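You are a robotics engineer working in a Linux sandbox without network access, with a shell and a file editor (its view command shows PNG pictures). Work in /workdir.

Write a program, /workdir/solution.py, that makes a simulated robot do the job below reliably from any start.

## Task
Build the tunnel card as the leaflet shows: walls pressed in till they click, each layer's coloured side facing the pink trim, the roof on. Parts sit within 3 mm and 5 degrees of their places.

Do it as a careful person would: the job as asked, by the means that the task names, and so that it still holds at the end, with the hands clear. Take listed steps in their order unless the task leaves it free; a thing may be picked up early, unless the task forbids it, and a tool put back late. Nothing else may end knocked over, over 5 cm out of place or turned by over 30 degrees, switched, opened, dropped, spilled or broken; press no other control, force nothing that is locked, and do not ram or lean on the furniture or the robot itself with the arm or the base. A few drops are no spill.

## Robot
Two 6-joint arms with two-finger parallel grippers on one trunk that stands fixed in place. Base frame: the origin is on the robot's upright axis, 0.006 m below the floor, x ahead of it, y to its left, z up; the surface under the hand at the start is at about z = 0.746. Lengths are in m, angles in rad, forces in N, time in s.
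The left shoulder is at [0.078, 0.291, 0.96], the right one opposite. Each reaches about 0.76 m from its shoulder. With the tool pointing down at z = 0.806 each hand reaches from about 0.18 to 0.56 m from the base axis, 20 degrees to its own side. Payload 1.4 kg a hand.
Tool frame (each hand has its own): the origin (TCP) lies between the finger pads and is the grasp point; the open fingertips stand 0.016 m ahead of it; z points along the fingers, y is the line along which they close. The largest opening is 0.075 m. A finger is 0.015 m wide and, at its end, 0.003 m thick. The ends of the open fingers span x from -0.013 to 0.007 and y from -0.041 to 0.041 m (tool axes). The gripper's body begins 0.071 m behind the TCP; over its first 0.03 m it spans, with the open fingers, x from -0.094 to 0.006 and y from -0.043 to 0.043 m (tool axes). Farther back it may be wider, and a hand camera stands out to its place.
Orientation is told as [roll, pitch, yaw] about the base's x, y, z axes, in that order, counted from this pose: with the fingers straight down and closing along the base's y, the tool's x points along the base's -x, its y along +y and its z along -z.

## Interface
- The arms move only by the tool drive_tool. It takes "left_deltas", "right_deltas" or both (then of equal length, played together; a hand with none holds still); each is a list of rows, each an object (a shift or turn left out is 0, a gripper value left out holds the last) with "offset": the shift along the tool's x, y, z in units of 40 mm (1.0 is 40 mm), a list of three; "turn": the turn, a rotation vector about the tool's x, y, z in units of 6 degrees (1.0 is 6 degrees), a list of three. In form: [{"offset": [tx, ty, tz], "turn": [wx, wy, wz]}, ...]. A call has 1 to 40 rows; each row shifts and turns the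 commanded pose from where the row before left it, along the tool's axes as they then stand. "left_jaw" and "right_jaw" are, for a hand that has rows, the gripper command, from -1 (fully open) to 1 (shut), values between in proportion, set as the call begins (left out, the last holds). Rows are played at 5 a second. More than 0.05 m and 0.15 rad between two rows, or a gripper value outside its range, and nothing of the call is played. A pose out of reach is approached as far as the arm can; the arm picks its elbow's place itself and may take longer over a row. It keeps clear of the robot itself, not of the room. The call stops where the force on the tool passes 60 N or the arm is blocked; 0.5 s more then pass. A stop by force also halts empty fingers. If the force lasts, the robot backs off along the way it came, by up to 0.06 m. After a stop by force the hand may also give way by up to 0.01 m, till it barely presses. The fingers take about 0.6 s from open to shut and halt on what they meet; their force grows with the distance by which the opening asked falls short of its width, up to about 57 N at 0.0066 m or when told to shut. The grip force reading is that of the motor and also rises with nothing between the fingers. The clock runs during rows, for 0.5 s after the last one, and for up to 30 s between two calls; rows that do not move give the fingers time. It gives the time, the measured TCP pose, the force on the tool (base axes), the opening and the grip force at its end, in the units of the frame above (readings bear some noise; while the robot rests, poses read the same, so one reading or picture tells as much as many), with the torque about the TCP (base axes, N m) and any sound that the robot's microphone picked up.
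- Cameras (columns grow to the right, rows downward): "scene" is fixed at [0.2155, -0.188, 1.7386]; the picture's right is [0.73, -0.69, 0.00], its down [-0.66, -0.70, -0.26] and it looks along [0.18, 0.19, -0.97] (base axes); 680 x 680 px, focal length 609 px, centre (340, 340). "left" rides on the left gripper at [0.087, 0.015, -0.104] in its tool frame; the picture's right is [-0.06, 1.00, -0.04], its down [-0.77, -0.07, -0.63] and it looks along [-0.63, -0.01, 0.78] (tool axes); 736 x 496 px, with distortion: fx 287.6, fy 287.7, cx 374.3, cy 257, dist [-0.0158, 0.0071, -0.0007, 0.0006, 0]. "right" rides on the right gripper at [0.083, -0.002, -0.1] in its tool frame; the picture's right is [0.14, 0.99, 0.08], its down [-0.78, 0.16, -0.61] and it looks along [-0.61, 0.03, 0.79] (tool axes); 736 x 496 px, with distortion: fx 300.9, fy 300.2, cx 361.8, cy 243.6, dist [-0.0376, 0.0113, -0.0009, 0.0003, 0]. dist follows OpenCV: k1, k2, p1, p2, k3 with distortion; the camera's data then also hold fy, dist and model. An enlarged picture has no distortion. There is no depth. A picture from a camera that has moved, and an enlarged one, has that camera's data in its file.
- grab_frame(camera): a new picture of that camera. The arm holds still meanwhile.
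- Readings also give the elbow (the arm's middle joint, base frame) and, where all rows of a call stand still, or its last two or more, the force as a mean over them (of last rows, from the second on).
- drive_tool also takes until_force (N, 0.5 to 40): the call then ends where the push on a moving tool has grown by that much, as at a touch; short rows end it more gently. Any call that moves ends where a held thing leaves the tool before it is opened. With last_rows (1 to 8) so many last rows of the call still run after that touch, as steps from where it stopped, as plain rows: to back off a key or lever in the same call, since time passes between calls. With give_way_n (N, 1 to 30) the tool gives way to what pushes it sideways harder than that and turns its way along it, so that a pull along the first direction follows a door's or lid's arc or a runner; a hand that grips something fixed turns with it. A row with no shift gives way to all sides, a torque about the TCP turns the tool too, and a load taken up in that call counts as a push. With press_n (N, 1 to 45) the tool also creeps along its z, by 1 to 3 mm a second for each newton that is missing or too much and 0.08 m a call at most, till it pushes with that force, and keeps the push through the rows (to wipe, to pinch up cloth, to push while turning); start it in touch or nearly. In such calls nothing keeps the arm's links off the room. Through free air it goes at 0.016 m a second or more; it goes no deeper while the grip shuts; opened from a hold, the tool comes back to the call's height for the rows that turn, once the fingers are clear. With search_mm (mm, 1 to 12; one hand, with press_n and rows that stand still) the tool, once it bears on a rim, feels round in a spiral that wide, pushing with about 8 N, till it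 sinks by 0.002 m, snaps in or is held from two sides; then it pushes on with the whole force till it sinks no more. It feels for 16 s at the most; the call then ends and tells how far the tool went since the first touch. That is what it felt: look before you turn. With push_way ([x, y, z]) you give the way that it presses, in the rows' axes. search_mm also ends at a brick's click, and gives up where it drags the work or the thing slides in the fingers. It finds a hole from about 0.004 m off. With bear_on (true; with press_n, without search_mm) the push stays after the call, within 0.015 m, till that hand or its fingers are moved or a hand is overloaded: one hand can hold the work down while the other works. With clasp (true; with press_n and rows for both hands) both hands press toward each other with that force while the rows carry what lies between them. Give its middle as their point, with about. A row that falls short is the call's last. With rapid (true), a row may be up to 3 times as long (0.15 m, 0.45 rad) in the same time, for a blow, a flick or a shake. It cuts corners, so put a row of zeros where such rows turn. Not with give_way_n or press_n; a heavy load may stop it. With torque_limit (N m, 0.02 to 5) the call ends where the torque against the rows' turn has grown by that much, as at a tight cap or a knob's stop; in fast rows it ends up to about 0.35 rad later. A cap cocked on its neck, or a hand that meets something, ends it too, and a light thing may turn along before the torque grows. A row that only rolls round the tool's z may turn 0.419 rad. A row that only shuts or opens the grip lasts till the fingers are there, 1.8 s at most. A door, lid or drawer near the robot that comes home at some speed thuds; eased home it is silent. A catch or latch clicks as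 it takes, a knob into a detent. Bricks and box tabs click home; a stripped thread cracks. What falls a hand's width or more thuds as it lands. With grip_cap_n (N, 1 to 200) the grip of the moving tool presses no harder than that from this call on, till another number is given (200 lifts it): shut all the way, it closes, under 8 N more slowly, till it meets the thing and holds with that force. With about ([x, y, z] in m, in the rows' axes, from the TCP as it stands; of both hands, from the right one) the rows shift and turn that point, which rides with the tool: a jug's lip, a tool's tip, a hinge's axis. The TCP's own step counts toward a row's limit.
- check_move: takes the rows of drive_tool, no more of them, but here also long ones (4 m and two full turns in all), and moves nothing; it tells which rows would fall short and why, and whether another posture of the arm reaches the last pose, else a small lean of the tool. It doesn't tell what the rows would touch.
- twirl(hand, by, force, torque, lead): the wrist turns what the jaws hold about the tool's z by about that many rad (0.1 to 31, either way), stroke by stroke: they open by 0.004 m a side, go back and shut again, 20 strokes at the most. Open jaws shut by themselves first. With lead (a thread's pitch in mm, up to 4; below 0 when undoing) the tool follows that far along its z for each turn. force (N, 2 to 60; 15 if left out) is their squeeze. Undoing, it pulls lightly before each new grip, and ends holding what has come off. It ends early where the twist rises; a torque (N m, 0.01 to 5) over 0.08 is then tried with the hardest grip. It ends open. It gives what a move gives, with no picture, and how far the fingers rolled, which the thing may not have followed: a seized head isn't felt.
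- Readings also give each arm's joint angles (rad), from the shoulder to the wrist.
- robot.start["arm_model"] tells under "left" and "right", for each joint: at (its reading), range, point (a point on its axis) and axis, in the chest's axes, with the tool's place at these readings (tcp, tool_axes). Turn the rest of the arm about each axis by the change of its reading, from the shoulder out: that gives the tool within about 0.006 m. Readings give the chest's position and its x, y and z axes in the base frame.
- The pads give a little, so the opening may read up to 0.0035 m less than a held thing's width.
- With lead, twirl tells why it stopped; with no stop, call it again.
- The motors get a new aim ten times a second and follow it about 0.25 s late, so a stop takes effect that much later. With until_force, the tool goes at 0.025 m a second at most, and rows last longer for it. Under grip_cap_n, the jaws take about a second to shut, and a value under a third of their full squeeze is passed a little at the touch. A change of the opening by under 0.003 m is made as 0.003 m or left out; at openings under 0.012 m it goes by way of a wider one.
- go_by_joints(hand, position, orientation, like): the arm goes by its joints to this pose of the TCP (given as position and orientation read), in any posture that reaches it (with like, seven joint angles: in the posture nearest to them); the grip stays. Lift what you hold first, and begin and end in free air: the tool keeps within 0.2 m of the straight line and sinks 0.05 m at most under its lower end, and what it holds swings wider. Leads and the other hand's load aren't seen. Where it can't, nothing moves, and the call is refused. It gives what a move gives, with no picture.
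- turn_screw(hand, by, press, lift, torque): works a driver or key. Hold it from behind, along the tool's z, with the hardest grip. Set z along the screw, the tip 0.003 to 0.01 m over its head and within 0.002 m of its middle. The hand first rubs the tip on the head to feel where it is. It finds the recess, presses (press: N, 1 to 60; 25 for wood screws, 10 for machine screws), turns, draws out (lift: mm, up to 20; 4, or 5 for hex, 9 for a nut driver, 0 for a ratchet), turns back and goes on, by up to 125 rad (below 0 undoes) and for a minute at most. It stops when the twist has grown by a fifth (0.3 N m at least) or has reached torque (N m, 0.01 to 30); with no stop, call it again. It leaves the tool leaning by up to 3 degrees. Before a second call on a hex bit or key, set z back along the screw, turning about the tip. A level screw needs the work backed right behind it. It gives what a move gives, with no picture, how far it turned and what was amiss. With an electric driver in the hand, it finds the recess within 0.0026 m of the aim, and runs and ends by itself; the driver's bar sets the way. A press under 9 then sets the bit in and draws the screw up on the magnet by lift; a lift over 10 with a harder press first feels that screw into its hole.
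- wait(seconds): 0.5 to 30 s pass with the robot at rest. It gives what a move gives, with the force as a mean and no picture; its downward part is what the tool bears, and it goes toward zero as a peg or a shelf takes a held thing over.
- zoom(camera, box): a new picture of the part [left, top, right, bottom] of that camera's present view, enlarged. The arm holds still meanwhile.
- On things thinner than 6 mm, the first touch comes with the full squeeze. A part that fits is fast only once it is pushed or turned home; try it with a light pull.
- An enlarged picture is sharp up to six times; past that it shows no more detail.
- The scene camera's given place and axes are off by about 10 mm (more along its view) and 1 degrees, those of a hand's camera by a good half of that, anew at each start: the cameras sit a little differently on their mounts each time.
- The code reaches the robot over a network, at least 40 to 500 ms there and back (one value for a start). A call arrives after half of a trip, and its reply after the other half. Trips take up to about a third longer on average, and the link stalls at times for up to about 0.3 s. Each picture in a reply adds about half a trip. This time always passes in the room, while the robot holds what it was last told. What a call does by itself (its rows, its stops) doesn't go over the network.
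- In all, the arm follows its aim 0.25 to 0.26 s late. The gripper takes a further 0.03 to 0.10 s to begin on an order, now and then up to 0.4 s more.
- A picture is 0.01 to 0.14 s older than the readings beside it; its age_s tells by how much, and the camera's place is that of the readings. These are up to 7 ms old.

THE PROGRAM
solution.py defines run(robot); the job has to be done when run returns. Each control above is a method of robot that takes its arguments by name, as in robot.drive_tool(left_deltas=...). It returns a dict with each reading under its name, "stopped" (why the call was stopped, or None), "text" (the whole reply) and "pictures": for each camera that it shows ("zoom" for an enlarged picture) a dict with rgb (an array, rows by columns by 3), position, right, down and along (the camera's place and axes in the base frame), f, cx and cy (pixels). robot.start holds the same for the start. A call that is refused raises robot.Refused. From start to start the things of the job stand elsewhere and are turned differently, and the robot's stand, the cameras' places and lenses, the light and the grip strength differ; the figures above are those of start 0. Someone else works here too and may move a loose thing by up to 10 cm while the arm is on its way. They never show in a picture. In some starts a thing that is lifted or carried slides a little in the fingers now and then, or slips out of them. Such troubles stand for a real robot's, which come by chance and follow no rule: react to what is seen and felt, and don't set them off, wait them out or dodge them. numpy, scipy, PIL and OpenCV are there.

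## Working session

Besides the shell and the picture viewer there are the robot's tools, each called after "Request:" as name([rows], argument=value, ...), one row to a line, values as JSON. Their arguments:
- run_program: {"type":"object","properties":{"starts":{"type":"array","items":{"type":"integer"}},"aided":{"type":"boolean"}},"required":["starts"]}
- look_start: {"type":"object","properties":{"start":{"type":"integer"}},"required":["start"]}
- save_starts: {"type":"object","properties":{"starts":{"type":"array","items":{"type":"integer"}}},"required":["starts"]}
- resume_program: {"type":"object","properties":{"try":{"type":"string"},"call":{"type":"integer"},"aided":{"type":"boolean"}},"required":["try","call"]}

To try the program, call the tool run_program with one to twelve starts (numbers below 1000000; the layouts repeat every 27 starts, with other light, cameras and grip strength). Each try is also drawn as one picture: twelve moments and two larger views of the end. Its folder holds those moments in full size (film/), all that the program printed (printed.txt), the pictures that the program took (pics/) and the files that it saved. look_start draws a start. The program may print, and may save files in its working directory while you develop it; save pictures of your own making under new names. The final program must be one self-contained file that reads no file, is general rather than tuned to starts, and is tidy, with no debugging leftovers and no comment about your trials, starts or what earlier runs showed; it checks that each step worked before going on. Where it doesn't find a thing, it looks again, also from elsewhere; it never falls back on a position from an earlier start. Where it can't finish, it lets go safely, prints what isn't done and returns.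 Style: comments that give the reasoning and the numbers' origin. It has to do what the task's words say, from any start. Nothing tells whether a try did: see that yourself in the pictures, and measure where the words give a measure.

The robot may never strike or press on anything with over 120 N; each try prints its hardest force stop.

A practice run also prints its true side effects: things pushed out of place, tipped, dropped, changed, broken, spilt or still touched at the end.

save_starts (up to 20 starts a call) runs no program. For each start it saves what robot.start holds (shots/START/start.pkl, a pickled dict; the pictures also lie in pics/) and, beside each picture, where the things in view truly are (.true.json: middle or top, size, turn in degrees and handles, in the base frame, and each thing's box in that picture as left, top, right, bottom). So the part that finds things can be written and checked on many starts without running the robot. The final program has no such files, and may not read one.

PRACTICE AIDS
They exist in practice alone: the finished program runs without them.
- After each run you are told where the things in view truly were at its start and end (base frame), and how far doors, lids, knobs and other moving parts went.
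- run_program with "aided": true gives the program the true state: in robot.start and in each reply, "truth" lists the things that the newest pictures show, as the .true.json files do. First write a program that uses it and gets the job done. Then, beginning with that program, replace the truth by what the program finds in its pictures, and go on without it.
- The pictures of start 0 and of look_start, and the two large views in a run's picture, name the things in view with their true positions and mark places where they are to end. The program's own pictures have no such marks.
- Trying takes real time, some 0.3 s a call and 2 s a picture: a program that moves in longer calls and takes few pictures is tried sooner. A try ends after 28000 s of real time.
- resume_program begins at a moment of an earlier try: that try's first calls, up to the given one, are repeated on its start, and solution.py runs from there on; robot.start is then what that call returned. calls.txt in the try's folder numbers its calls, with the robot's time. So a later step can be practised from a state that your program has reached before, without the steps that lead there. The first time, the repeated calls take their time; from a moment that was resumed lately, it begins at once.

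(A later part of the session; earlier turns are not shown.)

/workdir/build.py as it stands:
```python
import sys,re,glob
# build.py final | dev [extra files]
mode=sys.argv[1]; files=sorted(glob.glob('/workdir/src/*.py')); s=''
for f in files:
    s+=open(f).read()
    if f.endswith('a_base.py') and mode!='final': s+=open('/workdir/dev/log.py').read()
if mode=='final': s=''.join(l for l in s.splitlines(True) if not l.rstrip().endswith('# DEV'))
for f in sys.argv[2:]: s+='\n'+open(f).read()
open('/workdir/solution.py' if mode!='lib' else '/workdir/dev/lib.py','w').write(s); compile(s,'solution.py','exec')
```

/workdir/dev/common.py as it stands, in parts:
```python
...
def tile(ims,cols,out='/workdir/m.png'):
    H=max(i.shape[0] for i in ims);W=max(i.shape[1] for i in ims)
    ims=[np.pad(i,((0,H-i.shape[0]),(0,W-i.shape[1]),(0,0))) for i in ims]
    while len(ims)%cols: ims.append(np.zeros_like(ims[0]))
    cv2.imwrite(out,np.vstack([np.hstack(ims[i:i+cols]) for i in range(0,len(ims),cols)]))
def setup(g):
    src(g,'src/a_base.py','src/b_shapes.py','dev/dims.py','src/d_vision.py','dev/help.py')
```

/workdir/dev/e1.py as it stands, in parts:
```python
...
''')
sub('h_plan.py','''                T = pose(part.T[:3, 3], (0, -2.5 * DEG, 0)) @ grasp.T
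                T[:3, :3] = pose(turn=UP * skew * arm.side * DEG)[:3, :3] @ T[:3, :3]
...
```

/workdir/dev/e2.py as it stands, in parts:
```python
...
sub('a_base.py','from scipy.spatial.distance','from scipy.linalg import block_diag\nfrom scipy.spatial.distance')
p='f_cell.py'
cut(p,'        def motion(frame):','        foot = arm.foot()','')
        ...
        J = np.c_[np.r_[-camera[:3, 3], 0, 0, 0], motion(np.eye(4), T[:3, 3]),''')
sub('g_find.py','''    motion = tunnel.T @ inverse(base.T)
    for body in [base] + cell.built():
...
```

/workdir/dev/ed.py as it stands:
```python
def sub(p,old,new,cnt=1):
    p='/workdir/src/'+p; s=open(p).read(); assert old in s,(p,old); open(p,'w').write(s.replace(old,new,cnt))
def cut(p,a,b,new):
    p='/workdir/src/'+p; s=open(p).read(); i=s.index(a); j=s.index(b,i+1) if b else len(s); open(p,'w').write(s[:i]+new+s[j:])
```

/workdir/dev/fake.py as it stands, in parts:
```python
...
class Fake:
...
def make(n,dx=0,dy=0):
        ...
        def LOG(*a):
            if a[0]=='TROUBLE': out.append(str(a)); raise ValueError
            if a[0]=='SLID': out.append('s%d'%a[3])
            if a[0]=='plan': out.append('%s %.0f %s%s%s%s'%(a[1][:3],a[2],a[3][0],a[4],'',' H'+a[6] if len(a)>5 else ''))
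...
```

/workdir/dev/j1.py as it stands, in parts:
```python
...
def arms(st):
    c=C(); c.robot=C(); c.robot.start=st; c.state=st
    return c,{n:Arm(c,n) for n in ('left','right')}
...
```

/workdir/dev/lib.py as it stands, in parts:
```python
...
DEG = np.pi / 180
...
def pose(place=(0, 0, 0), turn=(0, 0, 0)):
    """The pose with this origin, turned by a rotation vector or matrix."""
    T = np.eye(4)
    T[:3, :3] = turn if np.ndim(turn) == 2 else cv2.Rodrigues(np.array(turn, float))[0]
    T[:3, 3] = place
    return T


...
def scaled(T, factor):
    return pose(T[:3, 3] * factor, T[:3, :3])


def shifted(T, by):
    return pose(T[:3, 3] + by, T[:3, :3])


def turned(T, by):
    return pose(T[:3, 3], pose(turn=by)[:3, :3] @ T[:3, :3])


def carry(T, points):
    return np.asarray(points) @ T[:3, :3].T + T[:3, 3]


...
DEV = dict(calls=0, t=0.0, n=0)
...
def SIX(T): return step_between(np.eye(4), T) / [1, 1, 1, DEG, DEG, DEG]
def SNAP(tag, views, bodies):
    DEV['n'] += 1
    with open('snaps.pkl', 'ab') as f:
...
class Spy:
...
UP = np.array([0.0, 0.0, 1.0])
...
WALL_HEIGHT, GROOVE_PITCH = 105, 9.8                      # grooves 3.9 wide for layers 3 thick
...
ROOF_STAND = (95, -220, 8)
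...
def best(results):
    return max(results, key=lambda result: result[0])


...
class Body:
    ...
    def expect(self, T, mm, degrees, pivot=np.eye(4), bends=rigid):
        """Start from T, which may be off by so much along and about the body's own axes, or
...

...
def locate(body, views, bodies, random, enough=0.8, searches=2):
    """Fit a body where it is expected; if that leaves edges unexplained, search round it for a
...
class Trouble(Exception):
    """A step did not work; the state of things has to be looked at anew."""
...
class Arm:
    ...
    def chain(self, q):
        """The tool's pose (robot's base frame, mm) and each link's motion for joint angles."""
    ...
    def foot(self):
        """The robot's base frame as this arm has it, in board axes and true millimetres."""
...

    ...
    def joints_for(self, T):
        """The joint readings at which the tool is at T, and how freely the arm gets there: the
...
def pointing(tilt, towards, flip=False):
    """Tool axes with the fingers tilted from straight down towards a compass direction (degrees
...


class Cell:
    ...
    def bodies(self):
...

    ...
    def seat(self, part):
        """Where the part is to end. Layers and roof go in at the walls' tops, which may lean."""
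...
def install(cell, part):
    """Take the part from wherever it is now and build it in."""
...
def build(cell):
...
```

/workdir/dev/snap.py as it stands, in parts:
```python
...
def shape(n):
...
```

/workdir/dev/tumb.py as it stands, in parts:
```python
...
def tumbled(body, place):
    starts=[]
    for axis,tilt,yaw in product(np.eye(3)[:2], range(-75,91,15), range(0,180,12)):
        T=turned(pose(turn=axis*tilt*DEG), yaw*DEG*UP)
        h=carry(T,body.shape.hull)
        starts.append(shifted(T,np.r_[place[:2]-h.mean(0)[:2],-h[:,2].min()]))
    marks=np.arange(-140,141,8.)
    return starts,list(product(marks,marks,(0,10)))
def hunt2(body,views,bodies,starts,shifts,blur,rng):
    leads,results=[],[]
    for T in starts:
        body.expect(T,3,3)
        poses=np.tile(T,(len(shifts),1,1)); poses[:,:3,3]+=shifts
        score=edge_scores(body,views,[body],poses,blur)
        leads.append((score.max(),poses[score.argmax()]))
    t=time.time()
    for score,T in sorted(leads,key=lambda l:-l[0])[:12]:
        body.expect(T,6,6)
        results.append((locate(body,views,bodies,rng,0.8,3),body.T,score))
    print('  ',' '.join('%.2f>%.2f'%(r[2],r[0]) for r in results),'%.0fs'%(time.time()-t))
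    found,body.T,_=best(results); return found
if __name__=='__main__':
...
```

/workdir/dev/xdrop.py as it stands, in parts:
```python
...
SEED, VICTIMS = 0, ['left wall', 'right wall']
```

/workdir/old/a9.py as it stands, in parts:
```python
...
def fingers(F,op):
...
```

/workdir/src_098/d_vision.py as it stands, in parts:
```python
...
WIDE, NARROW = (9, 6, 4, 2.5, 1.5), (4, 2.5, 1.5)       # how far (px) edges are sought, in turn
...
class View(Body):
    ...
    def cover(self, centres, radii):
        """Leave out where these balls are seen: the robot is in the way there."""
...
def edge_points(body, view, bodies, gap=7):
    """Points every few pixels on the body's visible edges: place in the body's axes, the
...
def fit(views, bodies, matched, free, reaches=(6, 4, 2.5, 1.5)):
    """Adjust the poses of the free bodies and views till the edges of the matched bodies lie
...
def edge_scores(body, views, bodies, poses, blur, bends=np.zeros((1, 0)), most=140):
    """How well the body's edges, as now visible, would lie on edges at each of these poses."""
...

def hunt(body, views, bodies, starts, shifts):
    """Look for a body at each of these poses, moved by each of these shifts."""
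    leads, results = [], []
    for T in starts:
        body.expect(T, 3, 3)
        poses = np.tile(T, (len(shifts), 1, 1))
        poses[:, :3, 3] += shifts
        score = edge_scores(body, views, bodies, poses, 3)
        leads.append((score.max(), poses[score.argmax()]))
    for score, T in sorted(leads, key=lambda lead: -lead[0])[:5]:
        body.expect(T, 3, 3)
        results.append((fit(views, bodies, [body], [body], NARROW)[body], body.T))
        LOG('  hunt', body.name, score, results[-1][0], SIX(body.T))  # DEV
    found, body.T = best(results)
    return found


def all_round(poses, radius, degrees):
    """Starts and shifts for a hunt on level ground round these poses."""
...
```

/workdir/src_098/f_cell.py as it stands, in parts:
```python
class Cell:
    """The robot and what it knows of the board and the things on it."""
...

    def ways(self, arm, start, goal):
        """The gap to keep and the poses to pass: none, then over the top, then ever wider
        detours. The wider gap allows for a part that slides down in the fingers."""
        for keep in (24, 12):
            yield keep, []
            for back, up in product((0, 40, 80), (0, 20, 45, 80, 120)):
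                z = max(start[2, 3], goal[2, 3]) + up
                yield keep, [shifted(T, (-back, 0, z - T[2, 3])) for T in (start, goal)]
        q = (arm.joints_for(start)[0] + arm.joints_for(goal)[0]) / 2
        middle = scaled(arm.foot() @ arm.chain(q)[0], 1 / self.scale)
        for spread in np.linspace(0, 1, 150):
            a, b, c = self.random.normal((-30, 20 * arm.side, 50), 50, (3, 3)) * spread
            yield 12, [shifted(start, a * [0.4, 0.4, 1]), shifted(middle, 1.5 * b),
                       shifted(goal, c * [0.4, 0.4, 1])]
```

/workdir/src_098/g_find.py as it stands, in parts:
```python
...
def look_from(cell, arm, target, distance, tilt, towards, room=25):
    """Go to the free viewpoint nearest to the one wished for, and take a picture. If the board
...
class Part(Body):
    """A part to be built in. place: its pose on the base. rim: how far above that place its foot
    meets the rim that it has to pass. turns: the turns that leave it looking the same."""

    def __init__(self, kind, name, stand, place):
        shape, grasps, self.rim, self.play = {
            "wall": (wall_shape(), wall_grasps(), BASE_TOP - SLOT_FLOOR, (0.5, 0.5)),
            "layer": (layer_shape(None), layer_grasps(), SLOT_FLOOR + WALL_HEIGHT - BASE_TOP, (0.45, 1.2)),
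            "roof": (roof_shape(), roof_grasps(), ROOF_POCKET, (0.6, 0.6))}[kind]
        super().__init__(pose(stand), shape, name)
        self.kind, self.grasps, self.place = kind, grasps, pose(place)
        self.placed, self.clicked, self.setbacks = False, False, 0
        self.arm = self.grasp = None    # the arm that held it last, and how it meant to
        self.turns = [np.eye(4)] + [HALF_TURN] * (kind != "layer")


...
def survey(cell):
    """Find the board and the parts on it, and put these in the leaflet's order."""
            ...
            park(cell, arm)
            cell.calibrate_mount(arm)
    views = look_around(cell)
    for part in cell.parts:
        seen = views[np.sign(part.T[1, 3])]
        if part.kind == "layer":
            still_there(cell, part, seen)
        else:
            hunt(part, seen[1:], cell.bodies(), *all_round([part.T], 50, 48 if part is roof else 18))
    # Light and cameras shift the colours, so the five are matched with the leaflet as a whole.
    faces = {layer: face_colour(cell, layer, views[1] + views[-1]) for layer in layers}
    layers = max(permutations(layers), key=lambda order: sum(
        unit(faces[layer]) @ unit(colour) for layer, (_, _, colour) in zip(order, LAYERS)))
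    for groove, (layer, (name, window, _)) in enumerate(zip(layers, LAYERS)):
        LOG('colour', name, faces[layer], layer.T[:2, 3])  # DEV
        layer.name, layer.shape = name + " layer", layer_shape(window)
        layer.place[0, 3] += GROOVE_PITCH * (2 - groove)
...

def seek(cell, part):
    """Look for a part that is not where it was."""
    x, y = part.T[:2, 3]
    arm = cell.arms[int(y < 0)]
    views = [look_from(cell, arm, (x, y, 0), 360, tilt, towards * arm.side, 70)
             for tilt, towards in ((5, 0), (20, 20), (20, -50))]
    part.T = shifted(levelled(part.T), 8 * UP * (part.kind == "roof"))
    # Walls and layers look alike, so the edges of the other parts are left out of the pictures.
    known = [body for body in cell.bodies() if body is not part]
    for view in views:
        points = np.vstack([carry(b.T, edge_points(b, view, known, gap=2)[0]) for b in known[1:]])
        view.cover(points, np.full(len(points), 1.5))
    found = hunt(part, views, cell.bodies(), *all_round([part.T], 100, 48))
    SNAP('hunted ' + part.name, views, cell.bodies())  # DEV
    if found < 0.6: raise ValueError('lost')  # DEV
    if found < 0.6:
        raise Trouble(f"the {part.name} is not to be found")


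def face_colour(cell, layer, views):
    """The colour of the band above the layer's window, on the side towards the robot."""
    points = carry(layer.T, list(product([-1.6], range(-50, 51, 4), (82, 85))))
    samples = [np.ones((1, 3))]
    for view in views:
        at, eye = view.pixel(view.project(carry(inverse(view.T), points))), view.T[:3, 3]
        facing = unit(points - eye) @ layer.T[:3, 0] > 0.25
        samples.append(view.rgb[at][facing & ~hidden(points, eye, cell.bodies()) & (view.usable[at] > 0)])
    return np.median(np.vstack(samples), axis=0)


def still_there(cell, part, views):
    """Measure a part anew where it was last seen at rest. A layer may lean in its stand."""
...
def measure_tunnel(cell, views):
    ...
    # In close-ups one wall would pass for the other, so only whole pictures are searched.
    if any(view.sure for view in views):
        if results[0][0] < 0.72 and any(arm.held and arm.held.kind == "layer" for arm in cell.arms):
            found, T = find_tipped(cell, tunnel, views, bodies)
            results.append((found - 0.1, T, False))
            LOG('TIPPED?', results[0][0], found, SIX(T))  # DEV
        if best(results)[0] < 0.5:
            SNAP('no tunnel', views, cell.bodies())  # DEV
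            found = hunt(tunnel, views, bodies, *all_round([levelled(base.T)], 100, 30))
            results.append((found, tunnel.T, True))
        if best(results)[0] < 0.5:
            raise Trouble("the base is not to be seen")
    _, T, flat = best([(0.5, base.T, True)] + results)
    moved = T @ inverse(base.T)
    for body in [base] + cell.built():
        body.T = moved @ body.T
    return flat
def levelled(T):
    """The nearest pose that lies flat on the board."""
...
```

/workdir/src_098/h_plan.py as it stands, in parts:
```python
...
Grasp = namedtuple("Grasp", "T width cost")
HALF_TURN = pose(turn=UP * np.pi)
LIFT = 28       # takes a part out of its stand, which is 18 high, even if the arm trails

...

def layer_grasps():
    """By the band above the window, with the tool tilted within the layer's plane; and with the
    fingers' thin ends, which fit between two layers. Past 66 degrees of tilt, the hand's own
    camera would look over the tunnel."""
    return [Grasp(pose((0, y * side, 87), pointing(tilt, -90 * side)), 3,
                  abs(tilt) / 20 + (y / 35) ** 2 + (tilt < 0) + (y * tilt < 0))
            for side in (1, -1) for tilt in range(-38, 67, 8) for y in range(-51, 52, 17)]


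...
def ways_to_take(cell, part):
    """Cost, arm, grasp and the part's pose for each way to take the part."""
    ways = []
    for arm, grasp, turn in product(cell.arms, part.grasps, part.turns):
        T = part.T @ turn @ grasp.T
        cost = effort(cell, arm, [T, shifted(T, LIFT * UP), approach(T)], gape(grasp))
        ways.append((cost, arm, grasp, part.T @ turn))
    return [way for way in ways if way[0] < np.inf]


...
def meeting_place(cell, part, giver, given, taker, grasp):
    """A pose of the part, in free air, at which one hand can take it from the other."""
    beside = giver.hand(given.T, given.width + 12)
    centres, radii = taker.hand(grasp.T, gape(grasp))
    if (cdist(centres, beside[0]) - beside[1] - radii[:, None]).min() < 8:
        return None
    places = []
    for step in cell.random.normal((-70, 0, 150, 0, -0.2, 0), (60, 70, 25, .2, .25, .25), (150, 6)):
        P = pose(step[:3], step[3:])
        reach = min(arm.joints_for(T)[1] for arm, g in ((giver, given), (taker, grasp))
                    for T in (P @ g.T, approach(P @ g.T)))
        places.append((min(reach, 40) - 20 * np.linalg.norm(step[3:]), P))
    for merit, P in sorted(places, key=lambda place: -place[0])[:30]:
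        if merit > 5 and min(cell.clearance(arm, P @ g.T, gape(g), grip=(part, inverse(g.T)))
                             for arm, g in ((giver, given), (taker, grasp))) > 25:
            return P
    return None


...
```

```bash
cd /workdir/dev && python3 - <<'E'
s=open('tumb.py').read()
s=s.replace("np.arange(-140,141,8.)","np.arange(-140,141,5.)").replace("[:12]","[:60]")
s=s.replace("print('  ',' '.join('%.2f>%.2f'%(r[2],r[0]) for r in results),","print('  ',' '.join('%d:%.2f>%.2f'%(i,r[2],r[0]) for i,r in enumerate(results) if r[0]>0.66 or not i),")
s=s.replace("found,body.T,_=best(results); return found","body.expect(best(results)[1],6,2); return locate(body,views,bodies,rng,0.9,10)")
open('tumb.py','w').write(s)
E
export OMP_NUM_THREADS=1; (python3 tumb.py 4 099_5 099_7 099_8 099_9 > /tmp/a.txt 2>&1 &) ; sleep 3; python3 tumb.py 4 099_10 099_11 099_12 065_125; sleep 15; cat /tmp/a.txt
```

```text
   0:0.39>0.39 1:0.38>0.73 8:0.35>0.74 18:0.31>0.73 42:0.27>0.73 46:0.26>0.73 53:0.26>0.72 26s
099_10 0.74 [-77.7   92.58  25.08] tilt 90 74s
   0:0.39>0.88 1:0.38>0.88 3:0.34>0.67 4:0.34>0.89 30s
099_11 0.88 [ 10.1  109.05  21.5 ] tilt 85 77s
   0:0.42>0.53 1:0.42>0.76 5:0.40>0.91 7:0.37>0.81 8:0.37>0.90 11:0.36>0.71 17:0.35>0.66 18:0.35>0.72 21:0.34>0.69 23:0.33>0.92 24:0.33>0.71 39:0.31>0.81 42:0.31>0.68 47:0.30>0.69 50:0.30>0.91 56:0.29>0.92 19s
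099_12 0.92 [78.53 62.43 31.58] tilt 98 55s
   0:0.61>0.81 1:0.60>0.79 4:0.51>0.81 7:0.49>0.68 15:0.44>0.72 22:0.38>0.72 34s
065_125 0.81 [ -32.67 -368.71   12.91] tilt 76 83s
   0:0.51>0.56 7:0.42>0.88 8:0.42>0.88 21:0.36>0.88 22:0.36>0.88 28:0.35>0.86 29:0.35>0.86 45:0.31>0.86 49:0.31>0.87 22s
099_5 0.88 [   1.36 -112.12   52.65] tilt 0 72s
   0:0.49>0.85 3:0.44>0.72 4:0.44>0.82 5:0.44>0.70 12:0.41>0.85 50:0.29>0.68 25s
099_7 0.86 [   5.61 -107.71   21.78] tilt 85 67s
   0:0.35>0.42 26s
099_8 0.62 [126.96 -64.77  35.91] tilt 73 68s
   0:0.43>0.39 8:0.35>0.92 11:0.33>0.70 14:0.32>0.68 19:0.32>0.91 22:0.31>0.66 36:0.29>0.69 25s
099_9 0.93 [ 9.92 92.91 51.61] tilt 47 70s
```

```bash
cd /workdir/dev && cat > e.py <<'E'
from ed import *
cut('d_vision.py','def hunt(',None,'''def leads(body, views, bodies, starts, shifts, blur):
    """Each of these poses, moved by the shift that suits it best; the likeliest first."""
    results = []
    for T in starts:
        body.expect(T, 3, 3)
        poses = np.tile(T, (len(shifts), 1, 1))
        poses[:, :3, 3] += shifts
        score = edge_scores(body, views, bodies, poses, blur)
        results.append((score.max(), poses[score.argmax()].copy()))
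    return [T for _, T in sorted(results, key=lambda result: -result[0])]


def hunt(body, views, bodies, T, radius, degrees):
    """Look for a body on level ground, up to so far from the pose T and turned by so much."""
    marks, fine = np.arange(-radius, radius + 1, 50), np.arange(-24, 25, 3.0)
    starts = [shifted(turned(T, yaw * DEG * UP), (x, y, 0))
              for x, y, yaw in product(marks, marks, range(-degrees, degrees + 1, 6))]
    results = []
    for lead in leads(body, views, bodies, starts, list(product(fine, fine, [0])), 3)[:5]:
        body.expect(lead, 3, 3)
        results.append((fit(views, bodies, [body], [body], NARROW)[body], body.T))
        LOG('  hunt', body.name, results[-1][0], SIX(body.T))  # DEV
    found, body.T = best(results)
    return found
''')
sub('g_find.py','hunt(part, seen[1:], cell.bodies(), *all_round([part.T], 50, 48 if part is roof else 18))','hunt(part, seen[1:], cell.bodies(), part.T, 50, 48 if part is roof else 18)')
sub('g_find.py','hunt(tunnel, views, bodies, *all_round([levelled(base.T)], 100, 30))','hunt(tunnel, views, bodies, levelled(base.T), 100, 30)')
cut('g_find.py','def seek(','def face_colour','''def find_shoved(cell, part, views):
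    """Look for a part that stands as it was laid out, but up to 10 cm away."""
    T = shifted(levelled(part.T), ROOF_STAND[2] * (part.kind == "roof") * UP)
    start, found = part.T, hunt(part, views, cell.bodies(), T, 100, 48)
    part.T = part.T if found > 0.65 else start
    return found > 0.65


def find_fallen(cell, part, views):
    """Look for a part that lies or leans any way, on the board or on the rim that it was to pass.
    Wrong poses, as on the leaflet's print, can show up to 0.65 of their edges."""
    hull, starts, results = part.shape.hull, [], [(0.69, part.T)]
    for axis, tilt, yaw in product(np.eye(3)[:2], range(-75, 91, 15), range(-90, 90, 12)):
        T = turned(pose(turn=axis * tilt * DEG), yaw * DEG * UP)
        x, y, _ = carry(part.T, hull).mean(0) - carry(T, hull).mean(0)
        starts.append(shifted(T, (x, y, -carry(T, hull)[:, 2].min())))
    marks = np.arange(-140, 141, 5.0)
    shifts = np.array(list(product(marks, marks, (0, part.place[2, 3] + part.rim))))
    for lead in leads(part, views, [part], starts, shifts, 4)[:60]:
        part.expect(lead, 6, 6)
        results.append((locate(part, views, cell.bodies(), cell.random, 0.85, 4), part.T))
    found, part.T = best(results)
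    LOG('FALLEN', part.name, found, SIX(part.T))  # DEV
    return found > 0.69


def seek(cell, part):
    """Look for a part that is not where it was; each further time, from other sides."""
    x, y, _ = carry(part.T, part.shape.hull).mean(0)
    arm = cell.arms[int(y < 0)]
    sides = [(5, 0), (20, 20), (20, -50), (35, -70)] + cell.random.normal(size=(4, 2)) * (2, 8) * part.setbacks
    views = [look_from(cell, arm, (x, y, 0), 360, tilt, towards * arm.side, 70) for tilt, towards in sides]
    # A falling part may have shoved its neighbours.
    for other in cell.parts:
        if other is not part and not other.placed and abs(other.T[1, 3] - y) < 180 \\
                and not still_there(cell, other, views):
            find_shoved(cell, other, views)
    # Walls and layers look alike, so the edges of the other parts are left out of the pictures.
    known = [body for body in cell.bodies() if body is not part]
    for view in views:
        points = np.vstack([carry(b.T, edge_points(b, view, known, gap=2)[0]) for b in known[1:]])
        view.cover(points, np.full(len(points), 1.5))
    found = find_shoved(cell, part, views) or find_fallen(cell, part, views)
    SNAP('hunted ' + part.name, views, cell.bodies())  # DEV
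    if not found:
        raise Trouble(f"the {part.name} is not to be found")


''')
sub('h_plan.py','''def layer_grasps():''','''def fallen_wall_grasps():
    """From any side, by its faces or across its width, with the fingertips 3 mm past its middle.
    These are poor for pressing it in, and their cost makes the other hand take over for that."""
    return [Grasp(pose((0, 0, z), pointing(tilt, towards, flip)) @ pose(-14 * UP), width, 60)
            for towards, width in ((0, 12), (90, 50)) for tilt in range(-180, 180, 15)
            for flip in (False, True) for z in (15, 40, 65, 90)]


def layer_grasps():''')
sub('h_plan.py','''    ways = []
    for arm, grasp, turn in product(cell.arms, part.grasps, part.turns):''','''    ways, grasps, turns = [], part.grasps, [np.eye(4)] + [HALF_TURN] * (part.kind != "layer")
    if part.kind == "wall" and part.setbacks:
        grasps, turns = grasps + fallen_wall_grasps(), turns + [turn @ END_OVER for turn in turns]
    for arm, grasp, turn in product(cell.arms, grasps, turns):''')
sub('h_plan.py','''HALF_TURN = pose(turn=UP * np.pi)
''','''# Walls and roof are the same after half a turn, and walls also when turned end over end.
HALF_TURN, END_OVER = pose(turn=UP * np.pi), pose(WALL_HEIGHT * UP, (np.pi, 0, 0))
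''')
sub('g_find.py','''        self.turns = [np.eye(4)] + [HALF_TURN] * (kind != "layer")
''','')
sub('g_find.py',''' turns: the turns that leave it looking the same."""''','"""')
sub('h_plan.py','(60, 70, 25, .2, .25, .25)','(60, 70, 25, .3, .3, .25)')
E
python3 e.py && cd .. && python3 build.py lib && cd dev && cat > fall.py <<'E'
from fake import *
lib.LOG=lambda *a: print('  ',*a,flush=True) if a[0] in('plan','TROUBLE') else None
def P(c,axis,tilt,yaw):
    T=turned(pose(turn=np.eye(3)[axis]*tilt*DEG),yaw*DEG*UP); return shifted(T,np.array(c)-carry(T,52.5*UP))
for n,w,T in [(5,1,P((1.4,-112,52.6),0,0,0)),(7,1,P((5.6,-107.7,21.8),0,85,0)),(8,1,P((-58,-180,52.6),0,0,0)),(9,0,P((10,93,51.7),0,-47,25)),(10,0,P((-77.7,92.6,25),1,-90,4)),(11,0,P((10,109,21.5),0,-85,0)),(12,0,P((78.5,62.4,31.6),1,98,0)),(17,1,P((-32.7,-368.7,12.9),0,104,0))][int(sys.argv[1])::2]:
    rb,cell=make(n); lib.survey(cell); part=cell.parts[w]
    if w: cell.parts[0].T=cell.seat(cell.parts[0]); cell.parts[0].placed=True
    if n==7: cell.parts[5].T[1,3]-=54
    if n==11: cell.parts[6].T[1,3]+=44
    part.T=T; part.setbacks=1; t=time.time(); print(n)
    try: lib.install(cell,part); print('   ok %.0fs'%(time.time()-t))
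    except Exception as e: print('   FAIL %.0fs'%(time.time()-t),repr(e),' '.join(f.name for f in traceback.extract_tb(e.__traceback__)))
E
export OMP_NUM_THREADS=1; (timeout 550 python3 fall.py 0 > /tmp/a.txt 2>&1 &) ; sleep 3; timeout 540 python3 fall.py 1; sleep 5; cat /tmp/a.txt
```

```text
7
   plan right wall 47.05297230138003 right (-0 -14 40|t90 to-90 flip) HAND (-2 0 86|t65 to-0) [ 21.32 116.83 161.98 -27.06 -26.83  11.38]
   ok 8s
9
   plan left wall 45.84831941038312 left (0 10 5|t135 to90) HAND (-2 0 86|t50 to-0) [ -22.24 -139.61  185.71   42.47  -27.6   -10.29]
   ok 17s
11
   plan left wall 43.489019374520595 left (0 14 36|t105 to90) HAND (-2 0 86|t50 to-0) [ -96.16 -122.92  195.42   15.88    3.16   -9.47]
   ok 4s
17
   plan right wall 42.06192472717148 right (-0 -12 58|t120 to-90) HAND (-2 0 86|t30 to-0) [ 35.66  10.36 183.27 -26.72  -5.68   4.44]
   ok 6s
```

```bash
sleep 45; cat /tmp/a.txt; cd /workdir; cat dev/resume.py
```

```text
5
   plan right wall 50.57409682075698 right (-0 -7 28|t150 to-90) HAND (-12 0 86|t40 to-0) [ -9.27  73.46 145.22 -63.8    9.19  -7.08]
   ok 60s
8
   plan right wall 3.3538623796044638 right (-2 0 86|t10 to-0)
   FAIL 3s Trouble('no free way for the right arm') <module> install bring_over travel
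10
   plan left wall 41.97021838725271 left (-12 0 8|t120 to-180) HAND (-2 0 86|t35 to-0) [-10.55 -40.89 147.26  45.04  23.79   4.74]
   ok 6s
12
   plan left wall 42.96054835406568 left (-10 0 30|t135 to-180) HAND (-12 0 86|t35 to-0) [-87.69  15.13 177.87  37.64  38.52 -15.99]
   ok 24s
# resume.py RUN CALL exp.py : solution.py = dev build + state before call CALL+1 + exp.py's trial(cell)
from snap import *
import glob,base64,zlib,truth
run=rundir(sys.argv[1]); call=int(sys.argv[2]); s=dict(records(run+'/states.pkl'))[call]
first=[r for r in sorted(glob.glob('/workdir/runs/*_start'+run.split('start')[-1])) if glob.glob(r+'/pics/000_scene.json') and glob.glob(r+'/pics/000_left.json')][0]
pics={c:load(first+'/pics/000_%s.png'%c) for c in ('left','right','scene')}
for d in pics.values(): d['rgb']=d['rgb']*0
blob=base64.b64encode(zlib.compress(pickle.dumps((s,pics,truth.start(0)['arm_model'])))).decode()
open('/tmp/res.py','w').write(open(sys.argv[3]).read()+'''
def run(robot):
    import base64, zlib
    s, pics, model = pickle.loads(zlib.decompress(base64.b64decode("%s")))
    robot = Spy(robot); robot.start = dict(robot.start, pictures=pics, arm_model=model); DEV['calls'] = %d
    cell = DEV['cell'] = Cell(robot); RESTORE(cell, s)
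    try: trial(cell)
    except Exception: LOG(traceback.format_exc()); print(traceback.format_exc()[-300:])
'''%(blob,call))
subprocess.run(['python3','/workdir/build.py','dev','/tmp/res.py'])
```

```bash
cd /workdir/dev && cat > e.py <<'E'
from ed import *
cut('f_cell.py','    def ways(',None,'''    def ways(self, arm, start, goal):
        """The gap to keep and the poses to pass: none, then over the top, then ever wider
        detours. The wider gap allows for a part that slides down in the fingers."""
        def over(back, up):
            z = max(start[2, 3], goal[2, 3]) + up
            return [shifted(T, (-back, 0, z - T[2, 3])) for T in (start, goal)]

        for keep in (24, 12):
            yield keep, []
            for back, up in product((0, 40, 80), (0, 20, 45, 80, 120)):
                yield keep, over(back, up)
        q = (arm.joints_for(start)[0] + arm.joints_for(goal)[0]) / 2
        middle = scaled(arm.foot() @ arm.chain(q)[0], 1 / self.scale)
        for spread in np.linspace(0, 1, 150):
            a, b, c = self.random.normal((-30, 20 * arm.side, 50), 50, (3, 3)) * spread
            yield 12, [shifted(start, a * [0.4, 0.4, 1]), shifted(middle, 1.5 * b),
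                       shifted(goal, c * [0.4, 0.4, 1])]
        # What has fallen between the stands can only be drawn straight up, close by them.
        yield 2, over(0, 110)
''')
E
python3 e.py && cat >> xdrop.py <<'E'
_install = install
def install(cell, part):
    if part.kind != 'wall' and 'roof' not in VICTIMS: raise ValueError('walls done')
    _install(cell, part)
def run(robot):
    cell = DEV['cell'] = Cell(Spy(robot))
    try: build(cell)
    except Exception as e: LOG(traceback.format_exc()); print(repr(e))
E
cd .. && python3 build.py dev dev/xdrop.py
```

```text
(no output)
```

Request:
run_program(starts=[5,7,8,9,10,11,12,13], aided=true)

```text
start 5: the program ran to its end; ended at 342 s after 157 calls; force stops 0; side effects: tunnel wall1 on the floor; picture: runs/100_start5/film.png
truly, at the start (base frame, m): orange sky layer middle [0.366, -0.279, 0.793], turned -87.0 degrees; purple hill layer middle [0.51, 0.106, 0.785], turned -87.0 degrees; teal tree layer middle [0.337, 0.096, 0.788], turned -87.0 degrees; pink tulip layer middle [0.448, -0.274, 0.792], turned -87.0 degrees; cream window layer middle [0.422, 0.101, 0.794], turned -87.0 degrees; tunnel card roof middle [0.533, -0.324, 0.762], turned 100.0 degrees; white grooved wall middle [0.434, 0.225, 0.8], turned 93.0 degrees; white grooved wall middle [0.41, -0.4, 0.8], turned 93.0 degrees; tunnel card base middle [0.434, -0.087, 0.754], turned -87.0 degrees; blue project board middle [0.432, -0.087, 0.753], turned -87.0 degrees; beech feed block middle [0.324, 0.685, 0.767], turned -52.0 degrees; black hand wheel middle [0.463, 0.679, 0.784], turned -86.0 degrees; tunnel card leaflet middle [0.705, -0.071, 0.873], turned -90.0 degrees; black bearing clamp middle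 [0.323, 0.769, 0.749], turned -83.0 degrees; silver bearing block middle [0.32, 0.819, 0.76], turned -86.0 degrees
truly, at the end (base frame, m): orange sky layer middle [0.366, -0.279, 0.793], turned -87.0 degrees; purple hill layer middle [0.51, 0.106, 0.785], turned -87.0 degrees; teal tree layer middle [0.337, 0.096, 0.788], turned -87.0 degrees; pink tulip layer middle [0.448, -0.274, 0.792], turned -87.0 degrees; cream window layer middle [0.422, 0.101, 0.794], turned -87.0 degrees; tunnel card roof middle [0.533, -0.324, 0.762], turned 100.0 degrees; white grooved wall middle [0.438, -0.024, 0.804], turned 94.0 degrees; white grooved wall middle [0.18, -0.481, 0.006], turned 125.0 degrees; tunnel card base middle [0.434, -0.086, 0.754], turned -86.0 degrees; blue project board middle [0.432, -0.087, 0.753], turned -87.0 degrees
Setback: dropped on purpose.
Setback: the right wall has been moved.
Setback: the right arm was stopped in row 13 (left hand): the arm was blocked; the commanded pose is now the measured one.
Setback: the right arm was stopped in row 12 (right hand): the held thing left the tool; the commanded pose is now the measured one.
Setback: the left hand has run into something.
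Setback: the right hand has run into something.
Setback: the right hand has run into something.
Setback: the right hand has run into something.
Setback: the right hand has run into something.
Setback: the right hand has run into something.
Setback: the left hand has run into something.
Setback: the left hand has run into something.
Setback: no free way for the left arm.
Setback: no free way for the left arm.
Setback: the left hand has run into something.
Not built in: right wall, orange layer, purple layer, teal layer, pink layer, cream layer, roof

start 7: the program ran to its end; ended at 241 s after 105 calls; force stops 8, the hardest at 90 N; side effects: tunnel wall0 is still touched; picture: runs/100_start7/film.png
truly, at the start (base frame, m): orange sky layer middle [0.37, -0.33, 0.791], turned -93.0 degrees; purple hill layer middle [0.549, 0.024, 0.784], turned -93.0 degrees; teal tree layer middle [0.383, 0.031, 0.786], turned -93.0 degrees; pink tulip layer middle [0.452, -0.334, 0.79], turned -93.0 degrees; cream window layer middle [0.463, 0.027, 0.792], turned -93.0 degrees; tunnel card roof middle [0.536, -0.366, 0.762], turned -93.0 degrees; white grooved wall middle [0.502, 0.145, 0.798], turned 88.0 degrees; white grooved wall middle [0.392, -0.427, 0.798], turned 88.0 degrees; tunnel card base middle [0.457, -0.153, 0.754], turned -93.0 degrees; blue project board middle [0.456, -0.153, 0.753], turned -93.0 degrees; beech feed block middle [0.437, 0.585, 0.768], turned -133.0 degrees; black hand wheel middle [0.565, 0.603, 0.785], turned -92.0 degrees; black bearing clamp middle [0.435, 0.71, 0.749], turned -89.0 degrees; silver bearing block middle [0.437, 0.76, 0.761], turned -92.0 degrees; tunnel card leaflet middle [0.733, -0.152,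 0.873], turned -95.0 degrees
truly, at the end (base frame, m): orange sky layer middle [0.37, -0.33, 0.791], turned -93.0 degrees; purple hill layer middle [0.549, 0.024, 0.784], turned -93.0 degrees; teal tree layer middle [0.383, 0.031, 0.786], turned -93.0 degrees; pink tulip layer middle [0.452, -0.334, 0.79], turned -93.0 degrees; cream window layer middle [0.462, 0.027, 0.792], turned -93.0 degrees; tunnel card roof middle [0.536, -0.366, 0.762], turned -93.0 degrees; white grooved wall middle [0.255, 0.041, 0.969], turned 110.0 degrees; white grooved wall middle [0.392, -0.427, 0.798], turned 88.0 degrees; tunnel card base middle [0.455, -0.155, 0.754], turned -91.0 degrees; blue project board middle [0.456, -0.153, 0.753], turned -93.0 degrees
Setback: dropped on purpose.
Setback: the left arm was stopped in row 10 (right hand): the arm was blocked; the commanded pose is now the measured one.
Setback: the left arm was stopped in row 5 (left hand): the force on the tool passed its limit at 71 N (the readings are from after the stop); the commanded pose is now the measured one.
Setback: the left arm was stopped in row 4 (left hand): the force on the tool passed its limit at 75 N (the readings are from after the stop); the commanded pose is now the measured one.
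Setback: the left arm was stopped in row 3 (left hand): the force on the tool passed its limit at 72 N (the readings are from after the stop); the commanded pose is now the measured one.
Setback: the left arm was stopped in row 3 (left hand): the force on the tool passed its limit at 85 N (the readings are from after the stop); the commanded pose is now the measured one.
Setback: the left arm was stopped in row 3 (left hand): the force on the tool passed its limit at 86 N (the readings are from after the stop); the commanded pose is now the measured one.
Setback: the left arm was stopped in row 3 (left hand): the force on the tool passed its limit at 73 N (the readings are from after the stop); the commanded pose is now the measured one.
Setback: the left arm was stopped in row 3 (left hand): the force on the tool passed its limit at 87 N (the readings are from after the stop); the commanded pose is now the measured one.
Setback: the left arm was stopped in row 3 (left hand): the force on the tool passed its limit at 90 N (the readings are from after the stop); the commanded pose is now the measured one.
Setback: the right hand has run into something.
Setback: the right arm was stopped in row 13 (left hand): the arm was blocked; the commanded pose is now the measured one.
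Setback: the right arm was stopped in row 11 (right hand): the arm was blocked; the commanded pose is now the measured one.
Setback: the right arm was stopped in row 10 (right hand): the arm was blocked; the commanded pose is now the measured one.
Setback: the right arm was stopped in row 9 (right hand): the arm was blocked; the commanded pose is now the measured one.
Not built in: left wall, right wall, orange layer, purple layer, teal layer, pink layer, cream layer, roof

start 8: the program ran to its end; ended at 196 s after 91 calls; force stops 0; side effects: tunnel wall0 was dropped, not set down; picture: runs/100_start8/film.png
truly, at the start (base frame, m): orange sky layer middle [0.405, -0.31, 0.797], turned -92.0 degrees; purple hill layer middle [0.592, 0.062, 0.79], turned -92.0 degrees; teal tree layer middle [0.417, 0.07, 0.792], turned -92.0 degrees; pink tulip layer middle [0.49, -0.314, 0.796], turned -92.0 degrees; cream window layer middle [0.502, 0.066, 0.798], turned -93.0 degrees; tunnel card roof middle [0.589, -0.345, 0.766], turned -129.0 degrees; white grooved wall middle [0.527, 0.19, 0.805], turned 88.0 degrees; white grooved wall middle [0.44, -0.437, 0.805], turned 88.0 degrees; tunnel card base middle [0.496, -0.124, 0.758], turned -92.0 degrees; blue project board middle [0.494, -0.124, 0.757], turned -92.0 degrees
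truly, at the end (base frame, m): orange sky layer middle [0.405, -0.31, 0.797], turned -92.0 degrees; purple hill layer middle [0.592, 0.062, 0.79], turned -92.0 degrees; teal tree layer middle [0.417, 0.07, 0.792], turned -92.0 degrees; pink tulip layer middle [0.49, -0.314, 0.796], turned -92.0 degrees; cream window layer middle [0.504, 0.112, 0.798], turned -93.0 degrees; tunnel card roof middle [0.589, -0.345, 0.766], turned -129.0 degrees; white grooved wall middle [0.474, 0.039, 0.77], turned -175.0 degrees; white grooved wall middle [0.44, -0.437, 0.805], turned 88.0 degrees; tunnel card base middle [0.496, -0.124, 0.758], turned -92.0 degrees; blue project board middle [0.494, -0.124, 0.757], turned -92.0 degrees; beech feed block middle [0.493, 0.598, 0.771], turned -116.0 degrees
Setback: dropped on purpose.
Setback: the left hand does not get to its grasp.
Setback: the left wall can't be brought over its place.
Setback: the left wall can't be brought over its place.
Setback: the left wall can't be brought over its place.
Not built in: left wall, right wall, orange layer, purple layer, teal layer, pink layer, cream layer, roof

start 9: the program ran to its end; ended at 396 s after 198 calls; force stops 0; side effects: none; picture: runs/100_start9/film.png
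truly, at the start (base frame, m): orange sky layer middle [0.439, -0.174, 0.798], turned -85.0 degrees; purple hill layer middle [0.571, 0.207, 0.791], turned -85.0 degrees; teal tree layer middle [0.402, 0.192, 0.793], turned -85.0 degrees; pink tulip layer middle [0.522, -0.166, 0.797], turned -85.0 degrees; cream window layer middle [0.482, 0.199, 0.799], turned -85.0 degrees; tunnel card roof middle [0.607, -0.199, 0.768], turned -119.0 degrees; white grooved wall middle [0.477, 0.295, 0.805], turned 93.0 degrees; white grooved wall middle [0.49, -0.29, 0.805], turned 95.0 degrees; tunnel card base middle [0.503, 0.017, 0.76], turned -85.0 degrees; blue project board middle [0.501, 0.016, 0.759], turned -85.0 degrees
truly, at the end (base frame, m): orange sky layer middle [0.439, -0.174, 0.798], turned -85.0 degrees; purple hill layer middle [0.571, 0.207, 0.791], turned -85.0 degrees; teal tree layer middle [0.402, 0.192, 0.793], turned -85.0 degrees; pink tulip layer middle [0.522, -0.166, 0.797], turned -85.0 degrees; cream window layer middle [0.484, 0.199, 0.799], turned -85.0 degrees; tunnel card roof middle [0.607, -0.199, 0.768], turned -119.0 degrees; white grooved wall middle [0.492, 0.087, 0.809], turned 96.0 degrees; white grooved wall middle [0.49, -0.29, 0.805], turned 95.0 degrees; tunnel card base middle [0.49, 0.026, 0.76], turned -85.0 degrees; blue project board middle [0.501, 0.016, 0.759], turned -85.0 degrees
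Setback: dropped on purpose.
Setback: no free way for the left arm.
Setback: the right arm was stopped in row 3 (right hand): the arm was blocked; the commanded pose is now the measured one.
Setback: the right arm was stopped in row 3 (right hand): the arm was blocked; the commanded pose is now the measured one.
Setback: the right arm was stopped in row 3 (right hand): the arm was blocked; the commanded pose is now the measured one.
Setback: the right hand has run into something.
Setback: the right hand has run into something.
Setback: the right hand has run into something.
Setback: the right hand has run into something.
Setback: the right hand has run into something.
Not built in: left wall, right wall, orange layer, purple layer, teal layer, pink layer, cream layer, roof

start 10: the program ran to its end; ended at 259 s after 104 calls; force stops 0; side effects: none; picture: runs/100_start10/film.png
truly, at the start (base frame, m): orange sky layer middle [0.403, -0.275, 0.792], turned -90.0 degrees; purple hill layer middle [0.56, 0.076, 0.785], turned -90.0 degrees; teal tree layer middle [0.399, 0.076, 0.788], turned -90.0 degrees; pink tulip layer middle [0.482, -0.275, 0.791], turned -90.0 degrees; cream window layer middle [0.476, 0.076, 0.793], turned -90.0 degrees; tunnel card roof middle [0.565, -0.303, 0.764], turned 90.0 degrees; white grooved wall middle [0.496, 0.166, 0.799], turned 98.0 degrees; white grooved wall middle [0.441, -0.39, 0.799], turned 90.0 degrees; beech feed block middle [0.453, 0.705, 0.77], turned -48.0 degrees; black hand wheel middle [0.552, 0.663, 0.787], turned -92.0 degrees; black bearing clamp middle [0.417, 0.761, 0.752], turned -87.0 degrees; silver bearing block middle [0.417, 0.811, 0.763], turned -90.0 degrees
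truly, at the end (base frame, m): orange sky layer middle [0.405, -0.275, 0.792], turned -90.0 degrees; purple hill layer middle [0.56, 0.076, 0.785], turned -90.0 degrees; teal tree layer middle [0.399, 0.076, 0.788], turned -90.0 degrees; pink tulip layer middle [0.482, -0.275, 0.791], turned -90.0 degrees; cream window layer middle [0.476, 0.076, 0.793], turned -90.0 degrees; tunnel card roof middle [0.565, -0.303, 0.764], turned 90.0 degrees; white grooved wall middle [0.442, -0.003, 0.799], turned -90.0 degrees; white grooved wall middle [0.441, -0.39, 0.799], turned 90.0 degrees; tunnel card base middle [0.479, -0.1, 0.756], turned -90.0 degrees; blue project board middle [0.478, -0.1, 0.755], turned -90.0 degrees
Setback: dropped on purpose.
Setback: the right arm was stopped in row 11 (right hand): the held thing left the tool; the commanded pose is now the measured one.
Setback: the left wall can't be brought over its place.
Setback: the left wall can't be brought over its place.
Setback: the left wall can't be brought over its place.
Not built in: left wall, right wall, orange layer, purple layer, teal layer, pink layer, cream layer, roof

start 11: the program ran to its end; ended at 253 s after 147 calls; force stops 0; side effects: the hand isn't clear of tunnel wall1; picture: runs/100_start11/film.png
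truly, at the start (base frame, m): orange sky layer middle [0.395, -0.132, 0.791], turned -89.0 degrees; purple hill layer middle [0.556, 0.245, 0.784], turned -89.0 degrees; teal tree layer middle [0.384, 0.242, 0.786], turned -89.0 degrees; pink tulip layer middle [0.478, -0.13, 0.79], turned -89.0 degrees; cream window layer middle [0.469, 0.243, 0.792], turned -89.0 degrees; tunnel card roof middle [0.574, -0.179, 0.76], turned -68.0 degrees; white grooved wall middle [0.486, 0.366, 0.798], turned 91.0 degrees; white grooved wall middle [0.436, -0.254, 0.798], turned 91.0 degrees; tunnel card base middle [0.472, 0.056, 0.753], turned -89.0 degrees; blue project board middle [0.47, 0.056, 0.752], turned -89.0 degrees
truly, at the end (base frame, m): orange sky layer middle [0.395, -0.132, 0.791], turned -89.0 degrees; purple hill layer middle [0.556, 0.245, 0.784], turned -89.0 degrees; teal tree layer middle [0.384, 0.242, 0.786], turned -89.0 degrees; pink tulip layer middle [0.478, -0.13, 0.79], turned -89.0 degrees; cream window layer middle [0.469, 0.243, 0.792], turned -89.0 degrees; tunnel card roof middle [0.574, -0.179, 0.76], turned -68.0 degrees; white grooved wall middle [0.479, 0.119, 0.802], turned 91.0 degrees; white grooved wall middle [0.482, -0.005, 0.802], turned 91.0 degrees; tunnel card base middle [0.472, 0.057, 0.753], turned -89.0 degrees; blue project board middle [0.471, 0.056, 0.752], turned -89.0 degrees; tunnel card leaflet middle [0.748, 0.033, 0.871], turned -88.0 degrees
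Setback: dropped on purpose.
ValueError('walls done')

start 12: the program ran to its end; ended at 204 s after 114 calls; force stops 0; side effects: the hand isn't clear of tunnel wall1; picture: runs/100_start12/film.png
truly, at the start (base frame, m): orange sky layer middle [0.361, -0.2, 0.791], turned -96.0 degrees; purple hill layer middle [0.561, 0.148, 0.784], turned -96.0 degrees; teal tree layer middle [0.393, 0.165, 0.786], turned -96.0 degrees; pink tulip layer middle [0.444, -0.208, 0.79], turned -96.0 degrees; cream window layer middle [0.473, 0.157, 0.792], turned -95.0 degrees; tunnel card roof middle [0.537, -0.25, 0.761], turned 73.0 degrees; white grooved wall middle [0.506, 0.274, 0.798], turned 84.0 degrees; white grooved wall middle [0.373, -0.322, 0.798], turned 83.0 degrees; tunnel card base middle [0.459, -0.026, 0.754], turned -96.0 degrees; blue project board middle [0.457, -0.025, 0.753], turned -96.0 degrees; tunnel card leaflet middle [0.74, -0.075, 0.873], turned -96.0 degrees
truly, at the end (base frame, m): orange sky layer middle [0.363, -0.2, 0.791], turned -96.0 degrees; purple hill layer middle [0.561, 0.148, 0.784], turned -96.0 degrees; teal tree layer middle [0.393, 0.165, 0.786], turned -96.0 degrees; pink tulip layer middle [0.446, -0.208, 0.79], turned -96.0 degrees; cream window layer middle [0.473, 0.157, 0.792], turned -95.0 degrees; tunnel card roof middle [0.537, -0.25, 0.761], turned 73.0 degrees; white grooved wall middle [0.474, 0.033, 0.802], turned 85.0 degrees; white grooved wall middle [0.462, -0.088, 0.802], turned 85.0 degrees; tunnel card base middle [0.46, -0.027, 0.754], turned -95.0 degrees; blue project board middle [0.457, -0.025, 0.753], turned -96.0 degrees; tunnel card leaflet middle [0.74, -0.075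, 0.873], turned -96.0 degrees
Setback: dropped on purpose.
ValueError('walls done')

start 13: the program ran to its end; ended at 160 s after 97 calls; force stops 0; side effects: none; picture: runs/100_start13/film.png
truly, at the start (base frame, m): orange sky layer middle [0.307, -0.314, 0.8], turned -94.0 degrees; purple hill layer middle [0.5, 0.045, 0.793], turned -94.0 degrees; teal tree layer middle [0.329, 0.057, 0.795], turned -94.0 degrees; pink tulip layer middle [0.39, -0.32, 0.799], turned -94.0 degrees; cream window layer middle [0.412, 0.051, 0.801], turned -94.0 degrees; tunnel card roof middle [0.459, -0.375, 0.769], turned 69.0 degrees; white grooved wall middle [0.44, 0.171, 0.807], turned 86.0 degrees; white grooved wall middle [0.342, -0.412, 0.807], turned 82.0 degrees; tunnel card base middle [0.4, -0.135, 0.762], turned -94.0 degrees; blue project board middle [0.399, -0.134, 0.761], turned -94.0 degrees; tunnel card leaflet middle [0.693, -0.119, 0.881], turned -93.0 degrees
truly, at the end (base frame, m): orange sky layer middle [0.307, -0.314, 0.8], turned -94.0 degrees; purple hill layer middle [0.5, 0.045, 0.793], turned -94.0 degrees; teal tree layer middle [0.329, 0.057, 0.795], turned -94.0 degrees; pink tulip layer middle [0.39, -0.32, 0.799], turned -94.0 degrees; cream window layer middle [0.412, 0.051, 0.801], turned -94.0 degrees; tunnel card roof middle [0.459, -0.375, 0.769], turned 69.0 degrees; white grooved wall middle [0.413, -0.074, 0.811], turned 85.0 degrees; white grooved wall middle [0.404, -0.197, 0.811], turned 86.0 degrees; tunnel card base middle [0.401, -0.135, 0.762], turned -94.0 degrees; blue project board middle [0.399, -0.134, 0.761], turned -94.0 degrees; tunnel card leaflet middle [0.693, -0.119, 0.881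], turned -93.0 degrees
Setback: dropped on purpose.
ValueError('walls done')
```

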